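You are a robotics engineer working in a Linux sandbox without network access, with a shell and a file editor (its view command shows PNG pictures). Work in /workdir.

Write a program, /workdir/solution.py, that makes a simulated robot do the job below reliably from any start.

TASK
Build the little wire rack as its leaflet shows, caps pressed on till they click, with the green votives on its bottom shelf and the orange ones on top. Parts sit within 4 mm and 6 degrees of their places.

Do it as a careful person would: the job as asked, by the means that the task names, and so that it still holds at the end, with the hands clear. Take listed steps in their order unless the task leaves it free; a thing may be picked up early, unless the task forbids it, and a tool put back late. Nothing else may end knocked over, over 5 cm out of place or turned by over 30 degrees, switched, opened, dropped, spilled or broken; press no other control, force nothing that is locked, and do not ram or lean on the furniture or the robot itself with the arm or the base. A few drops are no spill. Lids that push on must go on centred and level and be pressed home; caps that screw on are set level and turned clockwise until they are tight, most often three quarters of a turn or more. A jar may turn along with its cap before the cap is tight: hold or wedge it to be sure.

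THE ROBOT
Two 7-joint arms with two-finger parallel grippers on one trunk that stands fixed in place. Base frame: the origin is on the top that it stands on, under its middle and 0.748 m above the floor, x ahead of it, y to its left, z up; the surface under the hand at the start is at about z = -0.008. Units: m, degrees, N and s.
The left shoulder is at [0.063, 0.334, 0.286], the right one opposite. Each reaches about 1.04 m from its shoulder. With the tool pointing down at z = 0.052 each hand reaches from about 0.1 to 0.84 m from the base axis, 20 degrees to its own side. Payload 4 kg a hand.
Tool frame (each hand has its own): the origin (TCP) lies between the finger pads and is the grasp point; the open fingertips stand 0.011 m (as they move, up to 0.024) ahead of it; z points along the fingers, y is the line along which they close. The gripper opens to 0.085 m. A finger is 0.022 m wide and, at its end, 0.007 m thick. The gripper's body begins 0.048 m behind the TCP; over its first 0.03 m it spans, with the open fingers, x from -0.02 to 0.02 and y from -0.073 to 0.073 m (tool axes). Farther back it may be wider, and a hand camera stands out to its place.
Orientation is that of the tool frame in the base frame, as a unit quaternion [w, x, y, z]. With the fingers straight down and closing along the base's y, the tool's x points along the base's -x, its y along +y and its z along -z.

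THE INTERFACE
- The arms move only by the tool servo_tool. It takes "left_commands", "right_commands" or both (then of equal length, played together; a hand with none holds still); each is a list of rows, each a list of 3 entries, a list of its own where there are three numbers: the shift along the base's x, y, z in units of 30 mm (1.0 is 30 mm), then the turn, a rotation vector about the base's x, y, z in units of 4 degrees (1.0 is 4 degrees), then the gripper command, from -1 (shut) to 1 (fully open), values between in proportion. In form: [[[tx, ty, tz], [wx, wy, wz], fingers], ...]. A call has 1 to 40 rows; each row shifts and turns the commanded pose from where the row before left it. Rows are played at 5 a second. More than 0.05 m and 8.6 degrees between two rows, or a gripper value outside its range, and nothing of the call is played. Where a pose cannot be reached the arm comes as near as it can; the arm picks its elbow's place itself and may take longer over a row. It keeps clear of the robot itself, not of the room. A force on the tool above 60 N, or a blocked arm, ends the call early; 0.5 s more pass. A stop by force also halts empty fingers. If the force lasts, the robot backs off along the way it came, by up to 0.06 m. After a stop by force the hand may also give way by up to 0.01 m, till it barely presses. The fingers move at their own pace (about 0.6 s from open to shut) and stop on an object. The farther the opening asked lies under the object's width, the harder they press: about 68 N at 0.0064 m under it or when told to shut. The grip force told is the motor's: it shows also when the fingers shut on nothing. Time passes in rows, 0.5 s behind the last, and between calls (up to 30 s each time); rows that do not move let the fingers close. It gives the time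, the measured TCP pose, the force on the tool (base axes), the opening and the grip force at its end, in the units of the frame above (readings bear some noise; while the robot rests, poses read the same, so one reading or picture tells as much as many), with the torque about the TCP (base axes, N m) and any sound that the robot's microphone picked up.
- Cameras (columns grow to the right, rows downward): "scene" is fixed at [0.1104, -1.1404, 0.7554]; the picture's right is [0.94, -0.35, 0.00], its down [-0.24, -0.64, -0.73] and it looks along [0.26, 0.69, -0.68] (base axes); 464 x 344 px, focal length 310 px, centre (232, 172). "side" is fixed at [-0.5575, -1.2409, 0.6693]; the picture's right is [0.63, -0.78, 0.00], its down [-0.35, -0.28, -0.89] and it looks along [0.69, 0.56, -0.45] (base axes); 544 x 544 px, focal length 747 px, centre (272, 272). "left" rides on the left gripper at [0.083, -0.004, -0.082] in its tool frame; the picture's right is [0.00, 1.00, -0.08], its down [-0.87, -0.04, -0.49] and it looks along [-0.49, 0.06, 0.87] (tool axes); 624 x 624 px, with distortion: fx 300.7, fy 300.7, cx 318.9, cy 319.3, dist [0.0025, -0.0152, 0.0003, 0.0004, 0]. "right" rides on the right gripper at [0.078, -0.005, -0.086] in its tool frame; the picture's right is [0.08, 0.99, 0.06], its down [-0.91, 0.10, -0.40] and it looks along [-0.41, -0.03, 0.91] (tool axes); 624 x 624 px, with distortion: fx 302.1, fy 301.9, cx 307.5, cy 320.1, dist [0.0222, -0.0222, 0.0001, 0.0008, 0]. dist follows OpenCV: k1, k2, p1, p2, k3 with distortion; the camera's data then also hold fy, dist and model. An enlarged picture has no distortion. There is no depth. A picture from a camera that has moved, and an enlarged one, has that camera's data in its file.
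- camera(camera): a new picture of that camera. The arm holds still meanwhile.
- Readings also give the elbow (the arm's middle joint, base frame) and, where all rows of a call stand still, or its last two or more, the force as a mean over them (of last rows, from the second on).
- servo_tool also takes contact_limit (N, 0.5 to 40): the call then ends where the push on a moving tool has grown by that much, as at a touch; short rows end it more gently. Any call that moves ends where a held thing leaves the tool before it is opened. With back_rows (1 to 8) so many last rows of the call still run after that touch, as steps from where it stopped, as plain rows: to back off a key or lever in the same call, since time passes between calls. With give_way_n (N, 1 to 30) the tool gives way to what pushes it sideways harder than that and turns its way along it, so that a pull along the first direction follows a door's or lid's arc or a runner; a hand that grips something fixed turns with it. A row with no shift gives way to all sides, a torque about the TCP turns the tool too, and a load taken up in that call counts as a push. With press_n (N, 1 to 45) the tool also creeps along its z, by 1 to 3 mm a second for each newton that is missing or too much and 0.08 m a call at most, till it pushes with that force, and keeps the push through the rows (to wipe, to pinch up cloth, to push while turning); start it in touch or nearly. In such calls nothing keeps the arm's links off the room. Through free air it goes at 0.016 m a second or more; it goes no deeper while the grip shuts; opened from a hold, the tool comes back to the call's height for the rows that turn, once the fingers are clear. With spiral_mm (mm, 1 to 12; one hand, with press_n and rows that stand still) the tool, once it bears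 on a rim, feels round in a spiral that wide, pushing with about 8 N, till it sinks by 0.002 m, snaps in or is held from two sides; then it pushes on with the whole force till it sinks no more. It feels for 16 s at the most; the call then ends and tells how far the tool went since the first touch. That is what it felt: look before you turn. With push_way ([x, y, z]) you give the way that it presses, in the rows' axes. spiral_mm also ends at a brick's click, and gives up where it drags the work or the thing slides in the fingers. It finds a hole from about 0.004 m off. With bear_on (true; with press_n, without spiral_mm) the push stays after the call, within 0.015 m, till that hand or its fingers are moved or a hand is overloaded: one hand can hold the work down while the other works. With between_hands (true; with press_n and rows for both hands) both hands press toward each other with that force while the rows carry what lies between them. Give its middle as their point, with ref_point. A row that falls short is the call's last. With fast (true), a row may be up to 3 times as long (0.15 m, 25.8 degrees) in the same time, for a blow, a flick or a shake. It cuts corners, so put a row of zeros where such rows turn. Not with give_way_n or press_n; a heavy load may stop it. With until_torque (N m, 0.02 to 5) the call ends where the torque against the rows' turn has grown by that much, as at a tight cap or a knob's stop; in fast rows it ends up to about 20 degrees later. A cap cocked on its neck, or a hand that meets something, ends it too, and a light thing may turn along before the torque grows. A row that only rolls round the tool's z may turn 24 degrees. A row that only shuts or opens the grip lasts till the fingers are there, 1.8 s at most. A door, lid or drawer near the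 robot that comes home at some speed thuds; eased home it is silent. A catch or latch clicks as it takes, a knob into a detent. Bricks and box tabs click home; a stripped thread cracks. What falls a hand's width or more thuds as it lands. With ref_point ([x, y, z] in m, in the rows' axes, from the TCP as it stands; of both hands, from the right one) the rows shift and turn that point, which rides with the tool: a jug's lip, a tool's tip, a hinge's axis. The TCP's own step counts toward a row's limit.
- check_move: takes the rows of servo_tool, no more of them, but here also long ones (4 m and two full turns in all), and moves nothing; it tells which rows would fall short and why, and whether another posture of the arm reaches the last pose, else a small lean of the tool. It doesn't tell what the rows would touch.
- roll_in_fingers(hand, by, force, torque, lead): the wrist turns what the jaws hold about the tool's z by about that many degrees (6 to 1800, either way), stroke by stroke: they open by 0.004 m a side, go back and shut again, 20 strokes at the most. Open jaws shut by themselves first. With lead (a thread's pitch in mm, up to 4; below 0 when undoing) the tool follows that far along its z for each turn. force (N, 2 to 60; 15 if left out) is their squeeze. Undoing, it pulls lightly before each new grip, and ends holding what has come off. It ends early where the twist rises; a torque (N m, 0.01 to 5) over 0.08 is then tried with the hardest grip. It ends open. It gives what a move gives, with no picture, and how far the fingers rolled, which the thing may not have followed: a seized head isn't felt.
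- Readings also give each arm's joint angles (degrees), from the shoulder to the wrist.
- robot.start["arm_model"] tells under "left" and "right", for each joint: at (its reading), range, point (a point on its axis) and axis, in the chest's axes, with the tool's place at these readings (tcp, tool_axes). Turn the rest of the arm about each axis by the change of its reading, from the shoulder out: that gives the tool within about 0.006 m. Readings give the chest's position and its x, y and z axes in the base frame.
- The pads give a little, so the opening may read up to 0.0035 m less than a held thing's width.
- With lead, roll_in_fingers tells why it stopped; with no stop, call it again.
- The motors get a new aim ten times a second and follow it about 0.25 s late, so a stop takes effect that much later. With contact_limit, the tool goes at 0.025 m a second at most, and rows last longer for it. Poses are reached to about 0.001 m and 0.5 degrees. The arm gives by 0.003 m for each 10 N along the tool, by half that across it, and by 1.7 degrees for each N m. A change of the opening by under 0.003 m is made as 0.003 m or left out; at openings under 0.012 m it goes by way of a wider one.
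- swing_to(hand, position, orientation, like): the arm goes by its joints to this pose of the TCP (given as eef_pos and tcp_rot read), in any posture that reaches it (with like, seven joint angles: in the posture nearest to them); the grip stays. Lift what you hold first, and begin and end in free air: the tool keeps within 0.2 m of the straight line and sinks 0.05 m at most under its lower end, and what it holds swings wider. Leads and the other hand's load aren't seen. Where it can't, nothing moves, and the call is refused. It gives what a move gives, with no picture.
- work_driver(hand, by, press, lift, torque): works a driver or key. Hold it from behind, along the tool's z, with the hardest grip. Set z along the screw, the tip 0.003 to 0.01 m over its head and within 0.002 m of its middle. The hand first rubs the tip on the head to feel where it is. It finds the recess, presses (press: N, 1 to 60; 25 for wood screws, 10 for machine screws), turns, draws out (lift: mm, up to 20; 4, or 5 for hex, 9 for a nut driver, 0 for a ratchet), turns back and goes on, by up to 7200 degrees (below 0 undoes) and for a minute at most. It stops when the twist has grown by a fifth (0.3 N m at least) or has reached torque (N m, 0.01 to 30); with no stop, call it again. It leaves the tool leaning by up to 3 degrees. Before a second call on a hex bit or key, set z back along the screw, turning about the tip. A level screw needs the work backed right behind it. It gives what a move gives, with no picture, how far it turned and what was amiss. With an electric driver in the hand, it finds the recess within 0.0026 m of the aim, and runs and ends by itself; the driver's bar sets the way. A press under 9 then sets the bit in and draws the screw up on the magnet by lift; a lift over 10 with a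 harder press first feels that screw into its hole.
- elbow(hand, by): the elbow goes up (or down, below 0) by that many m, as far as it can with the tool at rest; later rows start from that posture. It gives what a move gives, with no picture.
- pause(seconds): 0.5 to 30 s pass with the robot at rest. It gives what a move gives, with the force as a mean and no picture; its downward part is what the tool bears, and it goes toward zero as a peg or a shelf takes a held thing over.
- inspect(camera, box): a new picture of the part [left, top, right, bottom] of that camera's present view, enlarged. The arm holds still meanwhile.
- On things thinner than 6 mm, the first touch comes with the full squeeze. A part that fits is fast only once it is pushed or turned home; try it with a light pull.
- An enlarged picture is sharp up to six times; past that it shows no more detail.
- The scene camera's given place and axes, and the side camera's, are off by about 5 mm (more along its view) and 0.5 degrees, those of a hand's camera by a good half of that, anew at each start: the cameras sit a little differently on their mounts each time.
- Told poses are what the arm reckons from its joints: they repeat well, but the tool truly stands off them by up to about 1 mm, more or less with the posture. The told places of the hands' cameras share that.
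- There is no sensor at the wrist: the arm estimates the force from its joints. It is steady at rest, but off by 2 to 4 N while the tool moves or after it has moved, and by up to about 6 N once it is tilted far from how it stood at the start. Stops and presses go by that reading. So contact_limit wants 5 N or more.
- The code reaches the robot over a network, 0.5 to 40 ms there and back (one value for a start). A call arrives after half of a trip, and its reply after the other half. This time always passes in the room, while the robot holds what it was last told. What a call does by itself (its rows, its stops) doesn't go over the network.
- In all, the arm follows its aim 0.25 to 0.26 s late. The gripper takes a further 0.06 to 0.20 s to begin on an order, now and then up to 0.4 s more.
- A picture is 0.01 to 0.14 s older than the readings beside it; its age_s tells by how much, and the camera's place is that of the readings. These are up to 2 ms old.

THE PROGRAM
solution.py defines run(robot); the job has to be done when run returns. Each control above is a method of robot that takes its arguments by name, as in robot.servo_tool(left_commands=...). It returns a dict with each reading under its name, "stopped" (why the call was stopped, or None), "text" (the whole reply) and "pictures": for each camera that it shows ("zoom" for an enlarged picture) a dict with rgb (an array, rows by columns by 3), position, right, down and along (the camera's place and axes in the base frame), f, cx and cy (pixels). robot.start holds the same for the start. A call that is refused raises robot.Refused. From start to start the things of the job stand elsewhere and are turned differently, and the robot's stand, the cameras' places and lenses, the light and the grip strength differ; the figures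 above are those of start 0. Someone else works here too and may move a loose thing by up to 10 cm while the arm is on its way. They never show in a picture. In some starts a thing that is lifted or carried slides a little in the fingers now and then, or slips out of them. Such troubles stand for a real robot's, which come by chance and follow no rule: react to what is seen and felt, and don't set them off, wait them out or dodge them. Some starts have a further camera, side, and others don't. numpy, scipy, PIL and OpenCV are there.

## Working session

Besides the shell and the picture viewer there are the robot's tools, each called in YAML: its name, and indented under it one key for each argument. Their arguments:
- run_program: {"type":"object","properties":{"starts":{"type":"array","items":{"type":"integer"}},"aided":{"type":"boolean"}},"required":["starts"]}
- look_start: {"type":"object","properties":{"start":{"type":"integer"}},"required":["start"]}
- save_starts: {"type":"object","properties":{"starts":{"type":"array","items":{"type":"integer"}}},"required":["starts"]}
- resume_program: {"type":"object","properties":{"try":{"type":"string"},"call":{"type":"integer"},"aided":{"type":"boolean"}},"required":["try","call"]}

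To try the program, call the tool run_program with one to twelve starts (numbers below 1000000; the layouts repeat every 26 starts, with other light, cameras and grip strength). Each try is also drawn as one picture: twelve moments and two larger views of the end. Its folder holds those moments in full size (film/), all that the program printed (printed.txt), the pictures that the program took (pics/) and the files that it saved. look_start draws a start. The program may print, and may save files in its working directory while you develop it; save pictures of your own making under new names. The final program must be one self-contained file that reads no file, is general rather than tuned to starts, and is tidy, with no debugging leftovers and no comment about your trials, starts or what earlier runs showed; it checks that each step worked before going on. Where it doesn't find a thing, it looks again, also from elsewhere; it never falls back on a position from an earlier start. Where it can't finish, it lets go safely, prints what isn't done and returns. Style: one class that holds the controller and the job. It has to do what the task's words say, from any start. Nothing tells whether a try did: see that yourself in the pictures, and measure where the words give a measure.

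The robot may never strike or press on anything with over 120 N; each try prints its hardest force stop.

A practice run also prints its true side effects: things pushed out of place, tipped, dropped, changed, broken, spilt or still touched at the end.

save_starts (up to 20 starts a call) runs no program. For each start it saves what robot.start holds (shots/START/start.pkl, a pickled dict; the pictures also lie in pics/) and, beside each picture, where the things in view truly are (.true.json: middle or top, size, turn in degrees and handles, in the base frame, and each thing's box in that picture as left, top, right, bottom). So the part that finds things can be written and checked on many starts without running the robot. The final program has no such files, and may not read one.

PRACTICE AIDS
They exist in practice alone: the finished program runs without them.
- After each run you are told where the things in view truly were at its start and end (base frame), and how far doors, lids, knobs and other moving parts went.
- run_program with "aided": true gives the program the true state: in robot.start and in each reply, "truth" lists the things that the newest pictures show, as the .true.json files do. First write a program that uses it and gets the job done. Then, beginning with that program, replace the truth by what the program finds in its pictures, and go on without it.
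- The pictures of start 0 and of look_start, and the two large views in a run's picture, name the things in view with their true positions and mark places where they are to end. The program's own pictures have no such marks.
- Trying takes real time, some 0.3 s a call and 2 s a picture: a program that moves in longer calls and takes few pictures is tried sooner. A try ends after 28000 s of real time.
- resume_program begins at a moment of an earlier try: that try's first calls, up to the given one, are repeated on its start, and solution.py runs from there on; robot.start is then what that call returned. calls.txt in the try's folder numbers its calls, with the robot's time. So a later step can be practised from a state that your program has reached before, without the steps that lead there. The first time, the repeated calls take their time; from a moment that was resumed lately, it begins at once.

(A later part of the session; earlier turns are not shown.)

View /workdir/runs/036_start126/film.png

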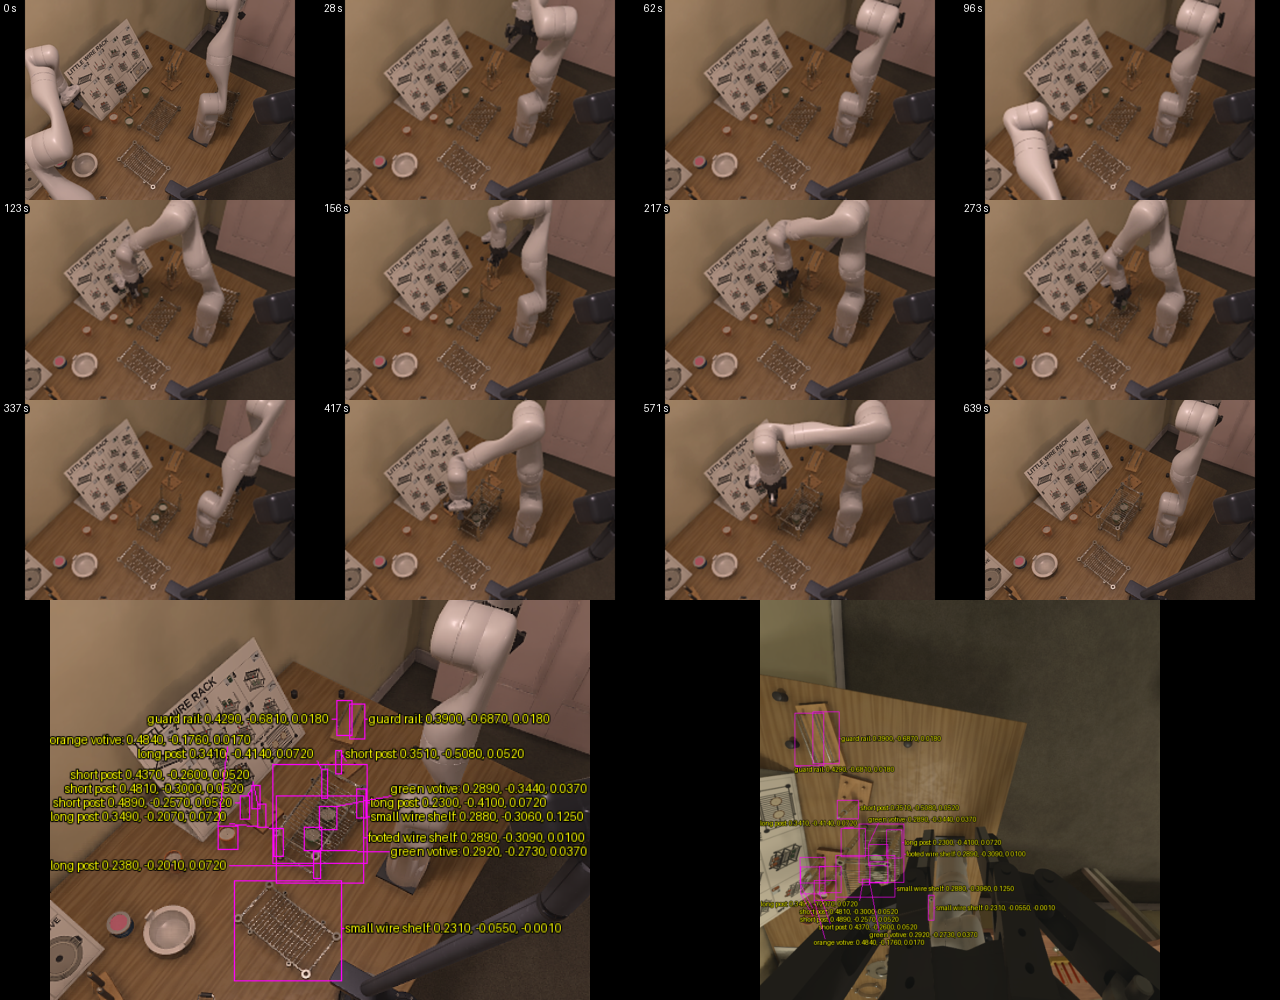

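View /workdir/runs/036_start134/film.png

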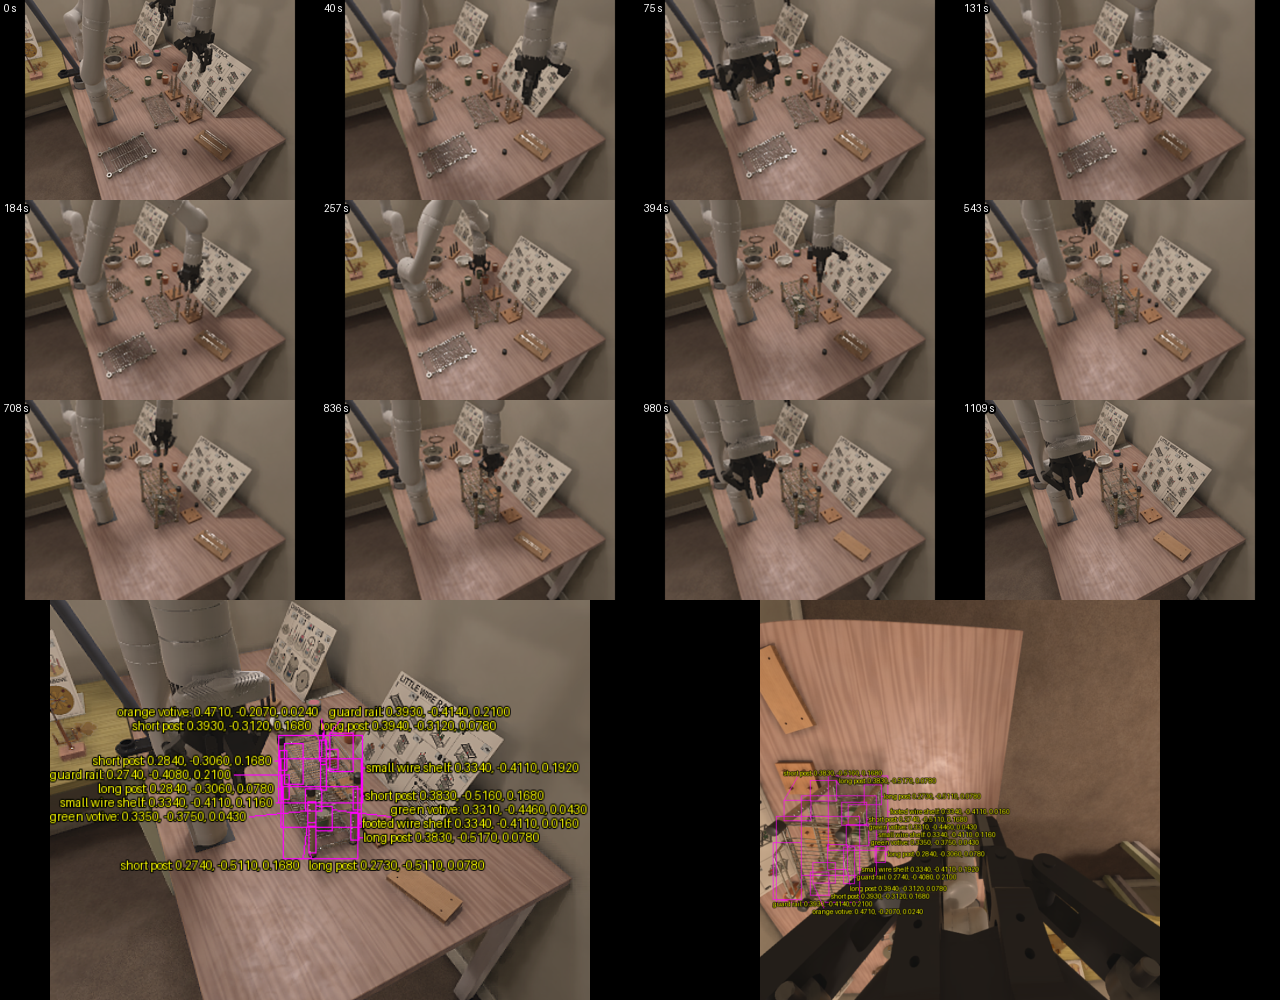

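View /workdir/runs/036_start129/film.png

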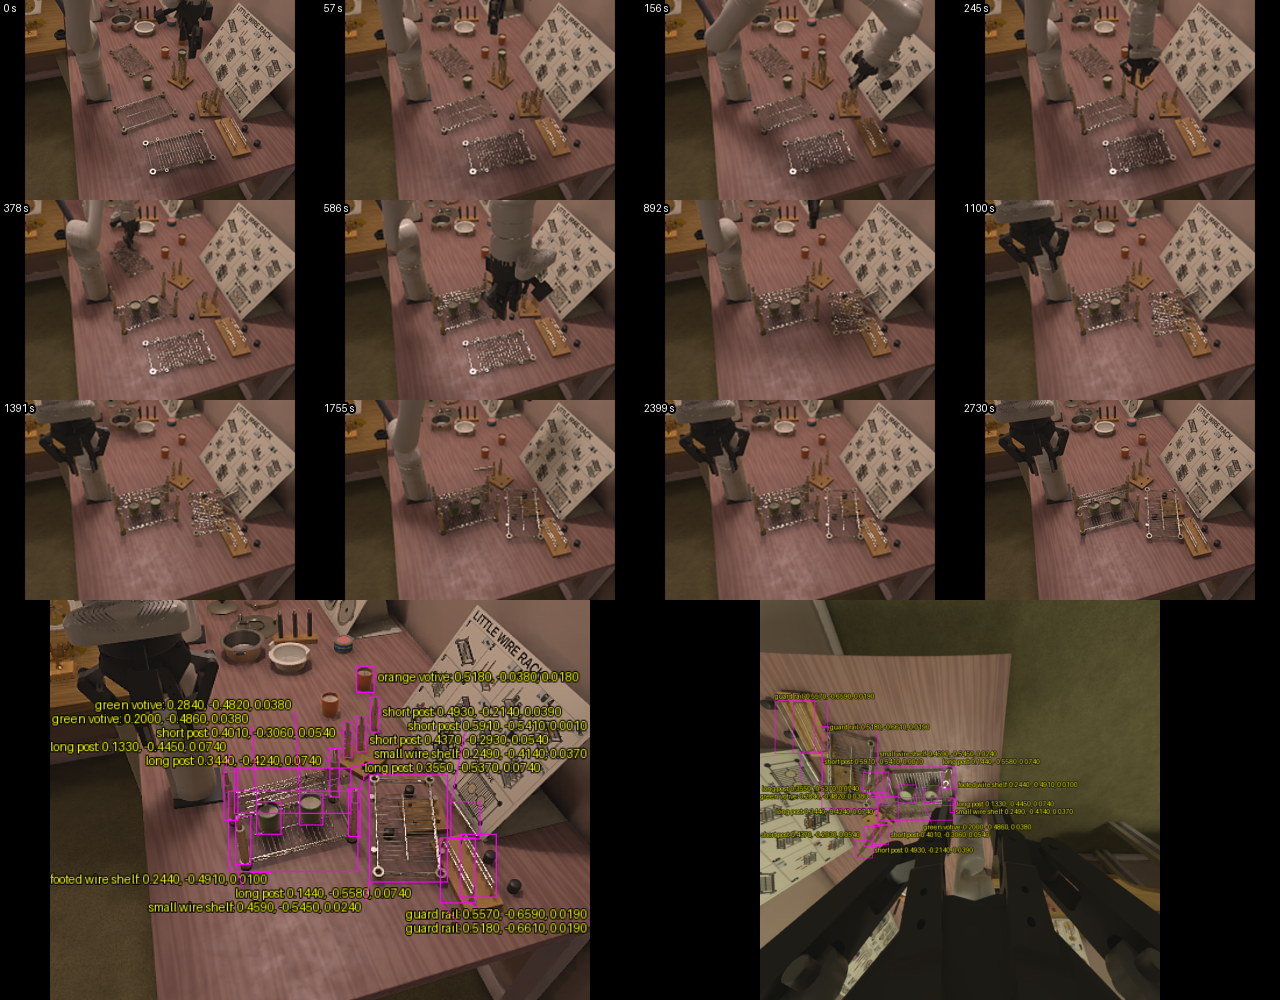

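```bash
cd /workdir; cat cl.py; cat dbg.py; cat lg.sh
```

```text
# helpers for runs of the clean build (no log): scans from the saved pictures
from dd import *
def rawview(r,c):
    n=picno(r)[c];j=json.load(open(f'{rdir(r)}/pics/{n:03d}_zoom.json'));rgb=cv2.imread(f'{rdir(r)}/pics/{n:03d}_zoom.png')[...,::-1].copy()
    return Record(rgb=rgb,pose=RackBuilder.camera_pose(j),f=j['f'],centre=np.array((j['cx']-.5,j['cy']-.5)),hidden=np.zeros(rgb.shape[:2],np.uint8))
def rawscan(r,firsts): return [stitched([rawview(r,c) for c in range(f,f+6)]) for f in firsts]
def cut(v,p,h=.07,s=400):
    c=project(v,p);z=s/2/(h*v.f/apply(inverse(v.pose),p)[2]);im=cv2.warpAffine(v.rgb,np.c_[z*np.eye(2),s/2-z*c],(s,s),flags=cv2.INTER_CUBIC)
    return np.clip(im[...,::-1]*(130/max(np.median(im.max(2)),20)),0,255).astype(np.uint8)
if __name__=='__main__':
    r='023_start96';V=rawscan(r,[473,482,491,500,736,745,754])+[rawview(r,732)]
    sheet([cut(v,np.array([.42,-.45,.01]),.1) for v in V[:7]]+[V[7].rgb[...,::-1]],4,350)


# ======== development logging (not part of the final program)
import time as _t, os as _os, pickle as _pk, traceback as _tb, resource as _rs
cv2.setNumThreads(1)
np.set_printoptions(precision=1,suppress=True,linewidth=220,floatmode='fixed')
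_LOG=open('log.txt','w',buffering=1);_S=Record(n=0,calls=0,clock=0,t0=_t.time(),pics=None,depth=0)
def log(*a): print(f'{_S.calls}|{_S.clock:.0f}',*a,file=_LOG)
def p6(T): return np.r_[T[:3,3]/MM,rotvec(T[:3,:3])/DEG]
def _wrap(name,before=None,after=None):
    f=getattr(RackBuilder,name,None)
    if f is None: return
    def g(s,*a,**k):
        if before: before(s,*a,**k)
        try: r=f(s,*a,**k)
        except Setback as e: log('!!',name,e);raise
        if after: after(s,r,*a,**k)
        return r
    setattr(RackBuilder,name,g)
class _Rob:
    def __init__(s,r): s._r=r
    def __getattr__(s,name):
        f=getattr(s._r,name)
        if name not in('servo_tool','swing_to','inspect','pause','camera','check_move'): return f
        def g(**k):
            _S.calls+=1;r=f(**k);_S.clock=r.get('clock',_S.clock)
            if 'truth' in r and r['truth']: _S.truth=r['truth']
            if name in('inspect','camera','check_move'): return r
            h=k.get('hand') or [x for x in k if 'commands' in x][0][:-9]
            ex={a:v for a,v in r.items() if not a.startswith(('left','right','chest','text','pictures','truth','clock')) and v}
            if 'as much as was asked' in str(ex.get('stopped')): ex['stopped']='touch'
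            ex={a:(v.split('): ')[-1][:40] if a=='stopped' else v) for a,v in ex.items() if not a.startswith('stopped in')}
            q=np.array(r[h+'_joint angles']).round().astype(int)
            log('   ',name[:5],h[0],np.array(r[h+'_eef_pos'])/MM,'F',np.array(r[h+'_ft_force']),'w',round(r[h+'_gripper_width']/MM,1),r[h+'_finger_force'],'q',q,'*' if ex else '',ex or '')
            return r
        return g
_sight=sight
def sight(view,mark,pose,reach,*a,**k):
    g=_sight(view,mark,pose,reach,*a,**k)
    if _S.pics is not None: _S.pics.append((view,mark,g))
    return g
def _draw(view,items,name):
    im=view.rgb[...,::-1].astype(np.float32);im=np.clip(im*(120/max(np.median(im.max(2)),40)),0,255).astype(np.uint8).copy();im[(view.hidden>0)&(np.indices(view.hidden.shape).sum(0)%8==0),0]=200
    for (sh,T),col in zip(items,[(0,255,0),(0,0,255),(255,255,0)]):
        for p in outline(sh,T,view)[1]: cv2.circle(im,tuple(np.round(p*16).astype(int).tolist()),18,col,-1,cv2.LINE_AA,4)
    _os.makedirs('o',exist_ok=True);cv2.imwrite(f'o/{name}.jpg',im)
def _mb(s,*a,**k): _S.pics=[]
def _ma(s,r,hand,marks,pose,*a,**k):
    P,_S.pics=_S.pics,None;tag=_tb.extract_stack()[-3].name;n0=_S.n+1
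    for v,m,g in P:
        _S.n+=1;_draw(v,([(m.shape,g.pose)] if g else [])+([(m.shape,r@frame(m.offset))] if r is not None else []),f'{_S.n:03d}')
    log('  M',tag,f'#{n0}','NONE' if r is None else p6(inverse(pose)@r),' '.join('-' if not g else f'{100*g.match:.0f}'+('' if r is None else f'/{np.linalg.norm(miss(g,apply(r,g.offset)))/MM:.1f}/{(apply(r,g.offset)-g.point)@unit(g.point-g.eye)/MM:.0f}') for v,m,g in P))
_wrap('measure',_mb,_ma)
def _sv(s,r,*a,**k):
    log('SURVEY',s.scale and round(s.scale,4),round(s.table/MM,1),[(p.kind.name[:2],int(100*p.match)) for p in s.loose],'MB',_rs.getrusage(0).ru_maxrss>>10,'real',int(_t.time()-_S.t0))
    log('   ',[(p.kind.name[:2],*(p.pose[:2,3]/MM).round().astype(int).tolist()) for p in s.loose])
_wrap('survey',None,_sv)
_wrap('candidates',None,lambda s,r,v,k,a:s.rack and log('CAND',k.name,s.missing(k.name),'all' if a is None else 'near',[('%d'%(100*margin(p)),*(apply(p.pose,p.kind.bulk[:,3].max()/2*Z)/MM).round().astype(int).tolist(),'up' if p.kind.waiting else int(tilt_of(p.pose)/DEG)) for p in r[:s.missing(k.name)+2]],'cpu',int(_t.process_time())))
_held_pose=held_pose
def held_pose(shots,kind,pose,tool):
    whole,pivot=kind.whole,inverse(pose)@tool;t=_t.process_time();r=_held_pose(shots,kind,pose,tool);n0=_S.n+1
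    if not shots: return r
    for v,m in shots: _S.n+=1;_draw(v,[(whole,pose)]+([(whole,r)] if r is not None else []),f'{_S.n:03d}')
    log('  M feel',f'#{n0}','NONE' if r is None else p6(inverse(pose@pivot)@r@pivot),r is not None and int(100*edge_match(whole,r,[w for v,m in shots if (w:=window_on(v,whole,r,MM))])),'%.1fs'%(_t.process_time()-t))
    return r
def _save(s,*a,**k):
    _os.makedirs('st',exist_ok=True);d={k:v for k,v in vars(s).items() if k not in('robot','troubles')};L=[h.lens for h in s.hands];d['at_first']=amended(s.at_first,views=[])
    for h in s.hands: h.lens=(None,*h.lens[1:])
    _pk.dump(d,open(f'st/{_S.calls}.pkl','wb'))
    for h,l in zip(s.hands,L): h.lens=l
def _cb(s,b,*a,**k):
    _save(s);A=b.part.pose@b.spin@b.grip.pose;B=s.rack.pose@b.place@b.grip.pose
    log('PLAN',b.part.kind.name,b.hand.name,b.part.pose[:3,3]/MM,'cost %.1f tilt %.0f %.0f part %.0f %.0f'%(b.cost,180-tilt_of(A)/DEG,180-tilt_of(B)/DEG,tilt_of(b.part.pose)/DEG,tilt_of(b.place)/DEG),'' if a else 'ASIDE')
_wrap('carry',_cb,lambda s,r,*a,**k:log('CARRY',r));_wrap('find_again',_save)
_wrap('calibrate',None,lambda s,r,h:log('CAL',h.name,p6(h.mount@inverse(h.told_mount))))
_wrap('seat',None,lambda s,r,h,T,d:log('SEAT',r,(h.tool-T)[:3,3]/MM))
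for _n in('pick','put','click','fly','locate'):_wrap(_n)
_wrap('find_rack',lambda s,st:log('STEP',st.name))
def print(*a,_p=print,**k):
    _p(*a,**k)
    if 'file' not in k: log('PRINT',*a)
_CFG=eval(open('/workdir/cfg.txt').read());_START=int('0'+(_os.getcwd().split('_start')+[''])[1])
if _CFG.get('state'):
    def _init(s,robot):
        vars(s).update(_pk.load(open('/workdir/runs/%s/st/%d.pkl'%_CFG['state'],'rb')));s.robot=robot;s.troubles=(Setback,robot.Refused);s.unclicked=0;s.note(robot.start);_S.calls=_CFG['state'][1]
        for h in s.hands: h.lens=(np.zeros((624,624,3),np.uint8),*h.lens[1:])
        s.kit=make_kit(s.scale)
        for p in s.loose+s.fitted: p.kind=s.kit[p.kind.name].fallen if hasattr(p.kind,'sparse') else s.kit[p.kind.name]
        old,s.steps=s.steps,make_steps(s.scale)
        for a,b in zip(old,s.steps): b.done=a.done
    RackBuilder.__init__=_init;RackBuilder.prepare=lambda s:exec(_CFG.get('then',''),globals(),dict(s=s))
_run=run
def run(robot):
    try: _run(_Rob(robot))
    except Exception: log(_tb.format_exc());raise
    finally: log('END real',int(_t.time()-_S.t0),'cpu',int(_t.process_time()),'MB',_rs.getrusage(0).ru_maxrss>>10)
# usage: lg.sh run from to
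awk -F'|' -v a=$2 -v b=$3 '$1>=a && $1<=b' /workdir/runs/$1*/log.txt | sed 's/  */ /g;s/\[ /[/g' | if [ -z "$4" ]; then sed 's/ q \[[^]]*\]//'; else cat; fi | cut -c1-${W:-170}
```

```bash
cd /workdir
sed -n 330,700p solution.py
```

```text
    point, ray = apply(pose, sighting.offset), sighting.point - sighting.eye
    return np.linalg.norm(miss(sighting, point)) < within and abs((point - sighting.point) @ ray) < 0.035 * ray @ ray


def consensus(pose, sightings, slack, needed=1, pivot=np.eye(4)):
    """The pose that enough of the sightings agree on, or None."""
    sightings = list(sightings)
    if sightings:
        pose = shifted(sightings[0].pose, (pose @ pivot - sightings[0].pose @ pivot)[:3, 3])
    while len(sightings) >= needed:
        found = settle(pose, sightings, slack, pivot)
        fits = [agrees(seen, found, MM) for seen in sightings]
        if all(fits):
            return found
        sightings.pop(int(np.argmin([seen.match + fit for seen, fit in zip(sightings, fits)])))
    return None


def held_pose(shots, kind, pose, tool):
    """The pose of a part that may have slid down between the fingers. shots: views, each with its mark."""
    alone, sightings = len(kind.held) == 1, []
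    for view, mark in shots:
        tries = [sight(view, mark, shifted(pose, -slid * MM * Z), 5 * MM if alone else 12 * MM, kind.play[3:] * alone)
                 for slid in range(-6, 35 if alone else 10, 3)]
        sightings += sorted((seen for seen in tries if seen and seen.match > 0.35), key=lambda seen: seen.match)[-1:]
    across = unit(np.cross(tool[:3, 1], Z))
    pivot = inverse(pose) @ frame(tool[:3, 3], np.c_[across, np.cross(Z, across), Z])
    found = consensus(pose, sightings, kind.play, pivot=pivot)
    if found is None or np.linalg.norm(((found - pose) @ pivot)[:3, 3]) > 1.8 * MM:
        found = consensus(pose, sightings, kind.play * (1, 1, 40, 1, 1, 1), pivot=pivot)
    if found is None or alone:
        return found
    windows = [window for view, _ in shots if (window := window_on(view, kind.whole, found, MM))]
    return fit_edges(kind.whole, found, windows, kind.play, pivot=pivot)


# ---------------------------------------------------------------- the kit
# Sizes are in mm for a kit of scale 1. A part's frame has its origin in the middle of its underside.

COUNTS = {"footed shelf": 1, "shelf": 2, "long post": 4, "short post": 4, "votive": 4, "cap": 4, "rail": 2}
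LOOK_ALIKES = [["footed shelf"], ["shelf"], ["long post", "short post"], ["votive"], ["cap"], ["rail"]]
CORNERS = [(105, 56), (-105, 56), (-105, -56), (105, -56)]
SOCKETS = [(60, 62.8), (-60, 62.8), (-60, -62.8), (60, -62.8)]
STANDS = [(36, 0), (-36, 0)]
COLLAR, FOOT, STUD, PIN, BLOCK, LEG = 14.0, 5.6, 15.2, 29.0, 14.5, 10.5
LONG, SHORT, CAP, VOTIVE, RAIL, HOLDER = 120.6, 92.5, 22.0, 50.0, 44.5, 42.2
STANDING = np.array([5 * MM, 5 * MM, 0.5 * MM, 0, 0, 3 * DEG])


def turned(rings, drums=()):
    """A round figure from rings (z, radius) and solid drums (from z, to z, radius)."""
    return [(0, 0, z, r) for z, r in rings], [((0, 0, low), (0, 0, high), r) for low, high, r in drums]


def rail_figure(lowest=LEG):
    bend = [(52 + 8 * np.cos(a), 0, RAIL - 10 + 8 * np.sin(a)) for a in np.linspace(0, np.pi / 2, 5)]
    half = [(60, 0, lowest), *bend]
    line = half + [(-x, y, z) for x, y, z in half[::-1]]
    return [], [(a, b, 2) for a, b in zip(line, line[1:])] + [((-57, 0, 28.3), (57, 0, 28.3), 1.5)]


def grooves(length):
    return np.arange(25.1, length - PIN - 8, 12.7)


def post_figure(length):
    shoulder, lips = length - PIN, [(z + lip, 8) for z in grooves(length) for lip in (-0.6, 0.6)]
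    return turned([(length, 3), (length - 1.5, 4.5), (shoulder, 4.5), (shoulder, 8), (0, 8), (0, 5), *lips],
                  [(shoulder, length - 1.5, 4.5), (0, shoulder, 8)])


def deck_figure(top):
    wires = [((x, -53, top - 0.8), (x, 53, top - 0.8), 0.8) for x in range(-75, 76, 10)]
    for side, z in itertools.product((1, -1), (top - 1.7, top - 12)):
        wires += [((-94, 56 * side, z), (94, 56 * side, z), 1.5), ((105 * side, -45, z), (105 * side, 45, z), 1.5)]
    return [], wires


def oblong(left, front, right, back, z):
    corners = [(left, front, z), (right, front, z), (right, back, z), (left, back, z)]
    return [(corners[index - 1], corners[index], 0) for index in range(4)]


def make_marks(figure, scale, places=((0, 0, 0),)):
    shape = make_shape(*figure, scale, 1.5)
    return [Record(shape=shape, figure=figure, offset=np.array(place) * scale * MM) for place in places]


def at_corners(height, corners=CORNERS):
    return [(x, y, height) for x, y in corners]


COLLAR_FIGURE = turned([(0, 5.45), (0, 10), (-COLLAR, 10)], [(-COLLAR, 0, 10)])
STUD_FIGURE = turned([(STUD, 3), (STUD - 1.5, 4.5), (0, 10), (-COLLAR, 10)], [(0, STUD - 1.5, 4.5), (-COLLAR, 0, 10)])
PIN_FIGURE = turned([(PIN, 3), (PIN - 1.5, 4.5), (0, 4.5), (0, 8)], [(0, PIN - 1.5, 4.5), (-20, 0, 8)])
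SOCKET_FIGURE = turned([(0, 5.43), (0, 3.55), (-1.27, 2.33)])
CAP_FIGURE = turned([(CAP - 2.5, 10.4), (0, 10.4)], [(0, CAP - 2.5, 10.4)])
VOTIVE_FIGURE = turned([(VOTIVE, 22), (VOTIVE, 19.9), (0, 20)], [(z, z + 9.8, 20.2 + z / 25) for z in range(0, 50, 10)])
DOME = [(x, 0, CAP + 0.2 - x * x / 40) for x in (-9, -3, 3, 9)]
GLEAM = [((x, y, 2), (x, y, CAP - 6), 0) for x, y in ((-4.5, 9.5), (0, 10.5), (4.5, 9.5))]
FALLEN_CAP_FIGURE = (CAP_FIGURE[0] + [(0, 0, 0, 5.1)],
                     CAP_FIGURE[1] + GLEAM + [(a, b, 0) for a, b in zip(DOME, DOME[1:])])


def pinch(point, yaw, tilt, bite, width, room, cost=0.0):
    """A grip: the fingertips reach the bite past the point, shut to the width and open by the room."""
    tool = backed(frame(np.multiply(point, MM), pointing(yaw, tilt)), fingertip(width * MM) - bite * MM)
    return Record(pose=tool, point=point, width=width * MM, widest=(width + 3) * MM, opening=(width + room) * MM,
                  cost=cost)


def from_above(height, bite, width, room, asides=(0,), least_tilt=-45):
    """Grips on an upright part; tilted fingertips reach no lower than straight ones."""
    return [pinch((aside, 0, height), 0, tilt, (bite - 8 * abs(np.sin(tilt))) / np.cos(tilt), width, room,
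                  3.8 * abs(tilt) + 0.5 * bool(aside))
            for aside in asides for tilt in np.arange(least_tilt, 46, 9) * DEG]


def from_aside(heights, width):
    """Grips on a round part from all sides, for when it has fallen; the deeper and the wider open, the better."""
    return [pinch((0, 0, height), 0, tilt * DEG, bite, width, room, (8 - bite) ** 2 / 8 + (13 - room) / 5)
            for height, tilt, bite, room in itertools.product(heights, range(-165, 181, 15), (8, 6, 3), (13, 5))]


def askew(length, width):
    """Grips over the corners or on the ends of a stubby part that lies against something. It turns as they shut."""
    grips = []
    for skew in np.arange(15, 360, 30) * DEG:
        span = width * abs(np.cos(skew)) + length * abs(np.sin(skew))
        grip = pinch((0, 0, length / 2), 0, 90 * DEG, 7, width, span - width + 8, 6)
        grips.append(amended(grip, pose=grip.pose @ upright((0, 0, 0), skew), widest=(span + 2) * MM))
    return grips


def by_corners(scale):
    """Grips with one finger on a collar and the other in the angle behind it: these bear a shelf's leverage."""
    outer, inner = 10 * scale, 11 + 2.1 * scale
    inset = (inner - outer) / np.sqrt(8)
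    return [pinch((105 * scale - inset, side * (56 * scale - inset), 7), (turn - 45 * side) * DEG, 0, 6.2,
                  outer + inner, min(39 * scale - 31.5, 7), turn / 180) for side in (1, -1) for turn in (0, 180)]


def by_ends(scale):
    """Grips on the end of a shelf whose corners are out of reach."""
    return [pinch((105 * scale, aside * scale, 7), yaw * DEG, tilt, (6.2 - 11 * abs(np.sin(tilt))) / np.cos(tilt),
                  3 * scale, 13, 8 + 3 * abs(tilt) + abs(aside) / 20)
            for aside, yaw, tilt in itertools.product((0, 28, -28), (90, -90), (0, 20 * DEG, -20 * DEG))]


def make_kit(scale):
    """The kinds of part.

    marks: the shapes that tell one, each with its place on the part. waiting, held: the same, in its
    holder and in the hand. whole: all of its outline.
    bulk: the room it takes, as blocks (x, y, from z, to z, half length, half width, rounding).
    rests: how high over the table it waits. rings: their height and radii, to spot it from above.
    spins: the turns about its z that leave it the same. slack, play: how far it may be from where it was
    seen, on the table and in the hand.
    chance: the match that look-alikes reach. lean: how far from level the fingers may close on it.
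    fallen: the same kind when it lies about anyhow.
    """
    k, kit = scale * MM, {}

    def kind(name, marks, more, bulk, rests, rings, grips, chance, turns=24, sway=(0, 0, 0)):
        circles, rods = [], []
        for mark in marks + more:
            circles += [(*(ring[:3] + mark.offset / k), ring[3]) for ring in mark.figure[0]]
            rods += [(a + mark.offset / k, b + mark.offset / k, r) for a, b, r in mark.figure[1]]
        kit[name] = Record(
            name=name, marks=marks, waiting=marks, held=marks, whole=make_shape(circles, rods, scale, 1.5),
            bulk=np.array(bulk) * k, rests=rests * k, rings=np.array(rings) * k, grips=grips,
            spins=np.array([upright((0, 0, 0), turn * 2 * np.pi / turns) for turn in range(turns)]),
            slack=STANDING * (1, 1, 1, 1, 1, turns == 2),
            play=np.r_[0.8 * MM, 0.5 * MM, 0.6 * MM, np.multiply(sway, DEG)], chance=chance, lean=0.22, fallen=None)

    def fallen(name, figure, length, size, grips, chance):
        kit[name].fallen = amended(kit[name], waiting=[], held=[], rests=0.0, grips=grips, chance=chance, length=length,
                                   size=size * k, middle=length / 2 * k * Z, whole=make_shape(*figure, scale, 1.5),
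                                   sparse=make_shape(*figure, scale, size / 12))

    def shelf(name, corner, top, height, more):
        bulk = [(0, 0, 0, top, 76, 69, 0), *((x, y, 0, height, 0, 0, 11) for x, y in CORNERS)]
        for side in 1, -1:
            bulk += [(105 * side, 0, 0, top, 2, 56, 0), (0, 56 * side, 0, top, 105, 2, 0)]
        kind(name, make_marks(corner, scale, at_corners(top)), more + make_marks(deck_figure(top), scale), bulk, 0,
             (top, 10), by_corners(scale) + by_ends(scale), 0.48, 2, (2, 3, 0.7))

    def post(name, length):
        bulk = [(0, 0, 0, length - PIN, 0, 0, 8), (0, 0, 0, length, 0, 0, 4.5)]
        kind(name, make_marks(post_figure(length), scale), [], bulk, BLOCK, (length - PIN, 8),
             from_above((length - 14) * scale, 12 * scale, 9 * scale, 10, least_tilt=-18), 0.38, sway=(0.7, 3, 0))
        fallen(name, post_figure(length), length, length / 2, from_aside([(length - 14) * scale], 9 * scale)
               + from_aside(np.arange(length - PIN - 12, 9, -17) * scale, 16 * scale), 0.42)

    sockets = make_marks(SOCKET_FIGURE, scale, at_corners(COLLAR, SOCKETS))
    shelf("shelf", COLLAR_FIGURE, COLLAR, COLLAR, sockets)
    shelf("footed shelf", STUD_FIGURE, FOOT + COLLAR, FOOT + COLLAR + STUD, [])
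    post("long post", LONG)
    post("short post", SHORT)
    kind("votive", make_marks(VOTIVE_FIGURE, scale), [], [(0, 0, 0, VOTIVE, 0, 0, 22)], 0, (VOTIVE, 22, 19.9),
         from_above(29 * scale, 12 * scale, 44 * scale, 12), 0.55)
    kind("cap", make_marks(CAP_FIGURE, scale), [], [(0, 0, 0, CAP, 0, 0, 10.4)], 0, (CAP - 2.5, 10.4),
         from_above(11 * scale, 8 * scale, 20.8 * scale, 10), 0.52)
    kind("rail", make_marks(rail_figure(), scale), make_marks(rail_figure(0), scale), [(0, 0, 0, RAIL, 60, 0, 2)],
         BLOCK - LEG, (RAIL - 2,), from_above(35 * scale, 19 * scale, 4 * scale, 12, (0, 28, -28)), 0.44, 2)
    fallen("votive", VOTIVE_FIGURE, VOTIVE, 28,
           from_aside(np.array([39, 25, 11]) * scale, 43 * scale) + askew(VOTIVE * scale, 43 * scale), 0.57)
    fallen("cap", FALLEN_CAP_FIGURE, CAP, 16,
           from_aside(np.array([10, 14, 6]) * scale, 20.8 * scale) + askew(CAP * scale, 20.8 * scale), 0.52)
    kit["rail"].waiting = make_marks(([], rail_figure()[1] + oblong(-80, -15, 80, 55, LEG)), scale)
    kit["rail"].held, kit["shelf"].held = [], kit["shelf"].marks + sockets
    return kit


def make_steps(scale):
    """The leaflet's steps, in the footed shelf's frame.

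    Each has its kind of part, the places that take one, how deep it slides on there, and the marks that
    show where the rack stands by then.
    """
    def step(name, places, depth, figure, marks, colour=None):
        return Record(name=name, colour=colour, places=[frame(np.array(place) * scale * MM) for place in places],
                      depth=depth * scale * MM, leeway=4.2 * MM, marks=make_marks(figure, scale, marks), done=[])

    bottom = FOOT + COLLAR
    middle = bottom + LONG - PIN + COLLAR
    top = middle + SHORT - PIN + COLLAR
    return [
        step("long post", at_corners(bottom), STUD, STUD_FIGURE, at_corners(bottom)),
        step("votive", at_corners(bottom, STANDS), 0, PIN_FIGURE, at_corners(middle - COLLAR), "green"),
        step("shelf", [(0, 0, middle - COLLAR)], PIN, PIN_FIGURE, at_corners(middle - COLLAR)),
        step("short post", at_corners(middle), STUD, STUD_FIGURE, at_corners(middle)),
        step("shelf", [(0, 0, top - COLLAR)], PIN, PIN_FIGURE, at_corners(top - COLLAR)),
        step("cap", at_corners(top), STUD, STUD_FIGURE, at_corners(top)),
        step("rail", [(0, y, top - LEG) for _, y in SOCKETS[1:3]], LEG, SOCKET_FIGURE, at_corners(top, SOCKETS)),
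        step("votive", at_corners(top, STANDS), 0, CAP_FIGURE, at_corners(top), "orange"),
    ]


def sits(kind, pose, place):
    """Whether a part that is seen in this pose is in the place."""
    off = inverse(place) @ pose
    turn = max(tilt_of(off), abs(wrap(yaw_of(off), np.pi)) * (len(kind.spins) == 2))
    allowed = {"votive": 3.2, "rail": (7, 3.2, 3.2)}.get(kind.name, 5)
    return np.linalg.norm(off[:3, 3] / MM / allowed) < 1 and turn < 3 * DEG


def block(pose, low, high, half=(0, 0), rounding=0.0):
    """A box along the pose's z whose upright edges are rounded; a cylinder if it is all rounding."""
    pose, half = pose @ frame((low + high) / 2 * Z), np.array([*half, (high - low) / 2])
    return Record(pose=pose, half=half, rounding=rounding, span=abs(pose[:3, :3]) @ (half + (rounding, rounding, 0)))


def blocks_of(*parts):
    return [block(part.pose @ frame((x, y, 0)), low, high, half, rounding)
            for part in parts for x, y, low, high, *half, rounding in part.kind.bulk]


def clearance(points, blocks, radii=0.0, enough=0.05):
    """The least distance between balls at the points and the blocks, counted up to what is enough."""
    radii, least = np.broadcast_to(radii, len(points)), enough
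    low, high = (points - radii[:, None]).min(0), (points + radii[:, None]).max(0)
    middles, spans = np.reshape([(solid.pose[:3, 3], solid.span) for solid in blocks], (-1, 2, 3)).transpose(1, 0, 2)
    near = (np.maximum(middles - high, low - middles) < spans + enough).all(1)
    for solid in itertools.compress(blocks, near):
        x, y, z = (abs((points - solid.pose[:3, 3]) @ solid.pose[:3, :3]) - solid.half).T
        level = np.hypot(np.maximum(x, 0), np.maximum(y, 0)) + np.minimum(np.maximum(x, y), 0) - solid.rounding
        gaps = np.hypot(np.maximum(level, 0), np.maximum(z, 0)) + np.minimum(np.maximum(level, z), 0)
        least = min(least, (gaps - radii).min())
    return least


# ---------------------------------------------------------------- the hand

def fingertip(opening):
    """How far the fingertips stand ahead of the TCP."""
    return 0.93 * np.sqrt(0.05715 ** 2 - (opening / 2 - 0.005) ** 2) - 0.029


def hand_hulls(opening):
    """The hand as convex pieces, fingers first. Each spans two rectangles: x from, x to, y from, y to, z (mm)."""
    pad, tip = opening / 2 / MM, fingertip(opening) / MM
    knuckle = 65 + pad / 5
    finger = [[(-11, 11, pad, pad + 7, tip), (-11, 11, pad, pad + 7, tip - 38)],
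              [(-8, 8, pad + 6, pad + 13.5, tip - 6), (-8, 8, pad + 6, pad + 14, tip - 38)],
              [(-15, 15, pad + 1, pad + 18, tip - 37), (-19, 19, pad - 3, pad + 32, tip - 50)],
              [(-19, 19, pad - 3, pad + 32, tip - 50), (-20, 20, 7, knuckle, -68)],
              [(-20, 20, 0, knuckle, -62), (-20, 20, 0, knuckle, -95)]]
    pieces = [np.array(piece) * (1, 1, side, side, 1) for piece in finger for side in (1, -1)]
    pieces += [[(-20, 20, -24, 24, -48), (-36, 36, -36, 36, -85)],
               [(-58, 0, -24, 24, -83), (-58, 0, -24, 24, -128)],
               [(0, 106, -30, 30, -70), (0, 112, -30, 30, -125)],
               [(0, 88, -46, 46, -135), (0, 88, -46, 46, -185)]]
    return np.array([[(x, y, z) for *sides, z in piece for x in sides[:2] for y in sides[2:]] for piece in pieces]) * MM


def make_view(hand, rgb, f, centre):
    view = Record(rgb=rgb, pose=hand.tool @ hand.mount, f=f, centre=np.array(centre),
                  hidden=np.zeros(rgb.shape[:2], np.uint8))
    for hull in hand_hulls(hand.width)[:11]:
        corners = cv2.convexHull(np.clip(project(view, apply(hand.tool, hull)), -2e4, 2e4).astype(np.int32))
        cv2.fillConvexPoly(view.hidden, corners, 1)
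        cv2.polylines(view.hidden, [corners], True, 1, 1 + int(f / 120))
    return view


def pad_edges(side):
    """The edges of one open finger pad that the hand camera sees, in the tool frame (mm)."""
    face, inner, outer = side * 42.6, side * 44.1, side * 49.13
    return [((-11, face, 7), (-11, face, -25), 0), ((-7, face, 11), (7, face, 11), 0),
            ((11, inner, 7), (11, inner, -25), 0), ((11, outer, 7), (11, outer, -25), 0),
            ((11, side * 44.6, -26.5), (11, side * 48.6, -26.5), 0), ((10, inner, 8.9), (10, side * 48.1, 8.9), 0)]


def find_tool(views):
    """Where the tool truly is, from views of its two open pads that are posed in the told tool frame."""
    pads = make_shape(rods=pad_edges(1) + pad_edges(-1), spacing=0.8)
    for farther in (0, 3, -3, 6, -6, 9, -9):
        pose, sightings = frame(farther * MM * views[0].pose[:3, 2]), []
        for view, side in zip(views, (1, -1)):
            middle = np.array([5, 45 * side, -5])
            pad = make_shape(rods=[(a - middle, b - middle, 0) for a, b, _ in pad_edges(side)], spacing=1)
            sightings.append(sight(view, Record(shape=pad, offset=middle * MM), pose, 10 * MM))
        pose = settle(pose, list(filter(None, sightings)), [10 * MM] * 3 + [0] * 3)
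        windows = list(filter(None, (window_on(view, pads, pose, 2 * MM) for view in views)))
        pose = fit_edges(pads, pose, windows, [3 * MM] * 3 + [0.3 * DEG] * 3, (8, 5, 3, 2, 1.2, 1.2))
        if len(windows) == 2 and edge_match(pads, pose, windows) > 0.8:
            return pose
    return None


def halved(view):
    return amended(view, rgb=cv2.pyrDown(view.rgb), hidden=view.hidden[::2, ::2].copy(), f=view.f / 2,
                   centre=view.centre / 2)


def stitched(tiles):
    """One view from enlarged tiles that were taken from one place."""
    centre = np.max([tile.centre for tile in tiles], axis=0)
    size = (centre + np.max([tile.hidden.shape[::-1] - tile.centre for tile in tiles], axis=0)).astype(int)
    view = Record(rgb=np.zeros((size[1], size[0], 3), np.uint8), pose=tiles[0].pose, f=tiles[0].f, centre=centre,
                  hidden=np.ones(size[::-1], np.uint8))
    for tile in tiles:
        zoom = view.f / tile.f
        warp = np.c_[zoom * np.eye(2), centre - zoom * tile.centre]
        cv2.warpAffine(tile.rgb, warp, tuple(size), view.rgb, cv2.INTER_CUBIC, cv2.BORDER_TRANSPARENT)
        cv2.warpAffine(tile.hidden, warp, tuple(size), view.hidden, cv2.INTER_CUBIC, cv2.BORDER_TRANSPARENT)
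    return view


# ---------------------------------------------------------------- finding parts on the table
# An area is (x from, y from, x to, y to). Maps of it have x along their columns and y along their rows.

TABLE = np.array([-0.12, -0.95, 0.85, 0.6])
GRAIN, CELL = 0.8 * MM, 0.07
ALONG = np.arange(-105, 106)
LEANING = rot(60 * DEG * X)


def area_around(point, half=0.25):
    return TABLE if point is None else point[[0, 1, 0, 1]] + (-half, -half, half, half)


def laid_flat(view, area, height, grain=GRAIN, slant=1.3):
    """What the view shows of a level plane: its place in the area's map, its colours and where they hold."""
    eye = view.pose[:3, 3]
    rows, columns = view.hidden.shape
    corners = (np.array([(0, 0), (columns, 0), (0, rows), (columns, rows)]) - view.centre) / view.f
    rays = np.c_[corners, np.ones(4)] @ view.pose[:3, :3].T
    spread = eye[:2] + (eye[2] - height) * np.clip(rays[:, :2] / np.maximum(-rays[:, 2:], 0.05), -slant, slant)
    low, high = ((np.clip([spread.min(0), spread.max(0)], area[:2], area[2:]) - area[:2]) / grain).astype(int)
```

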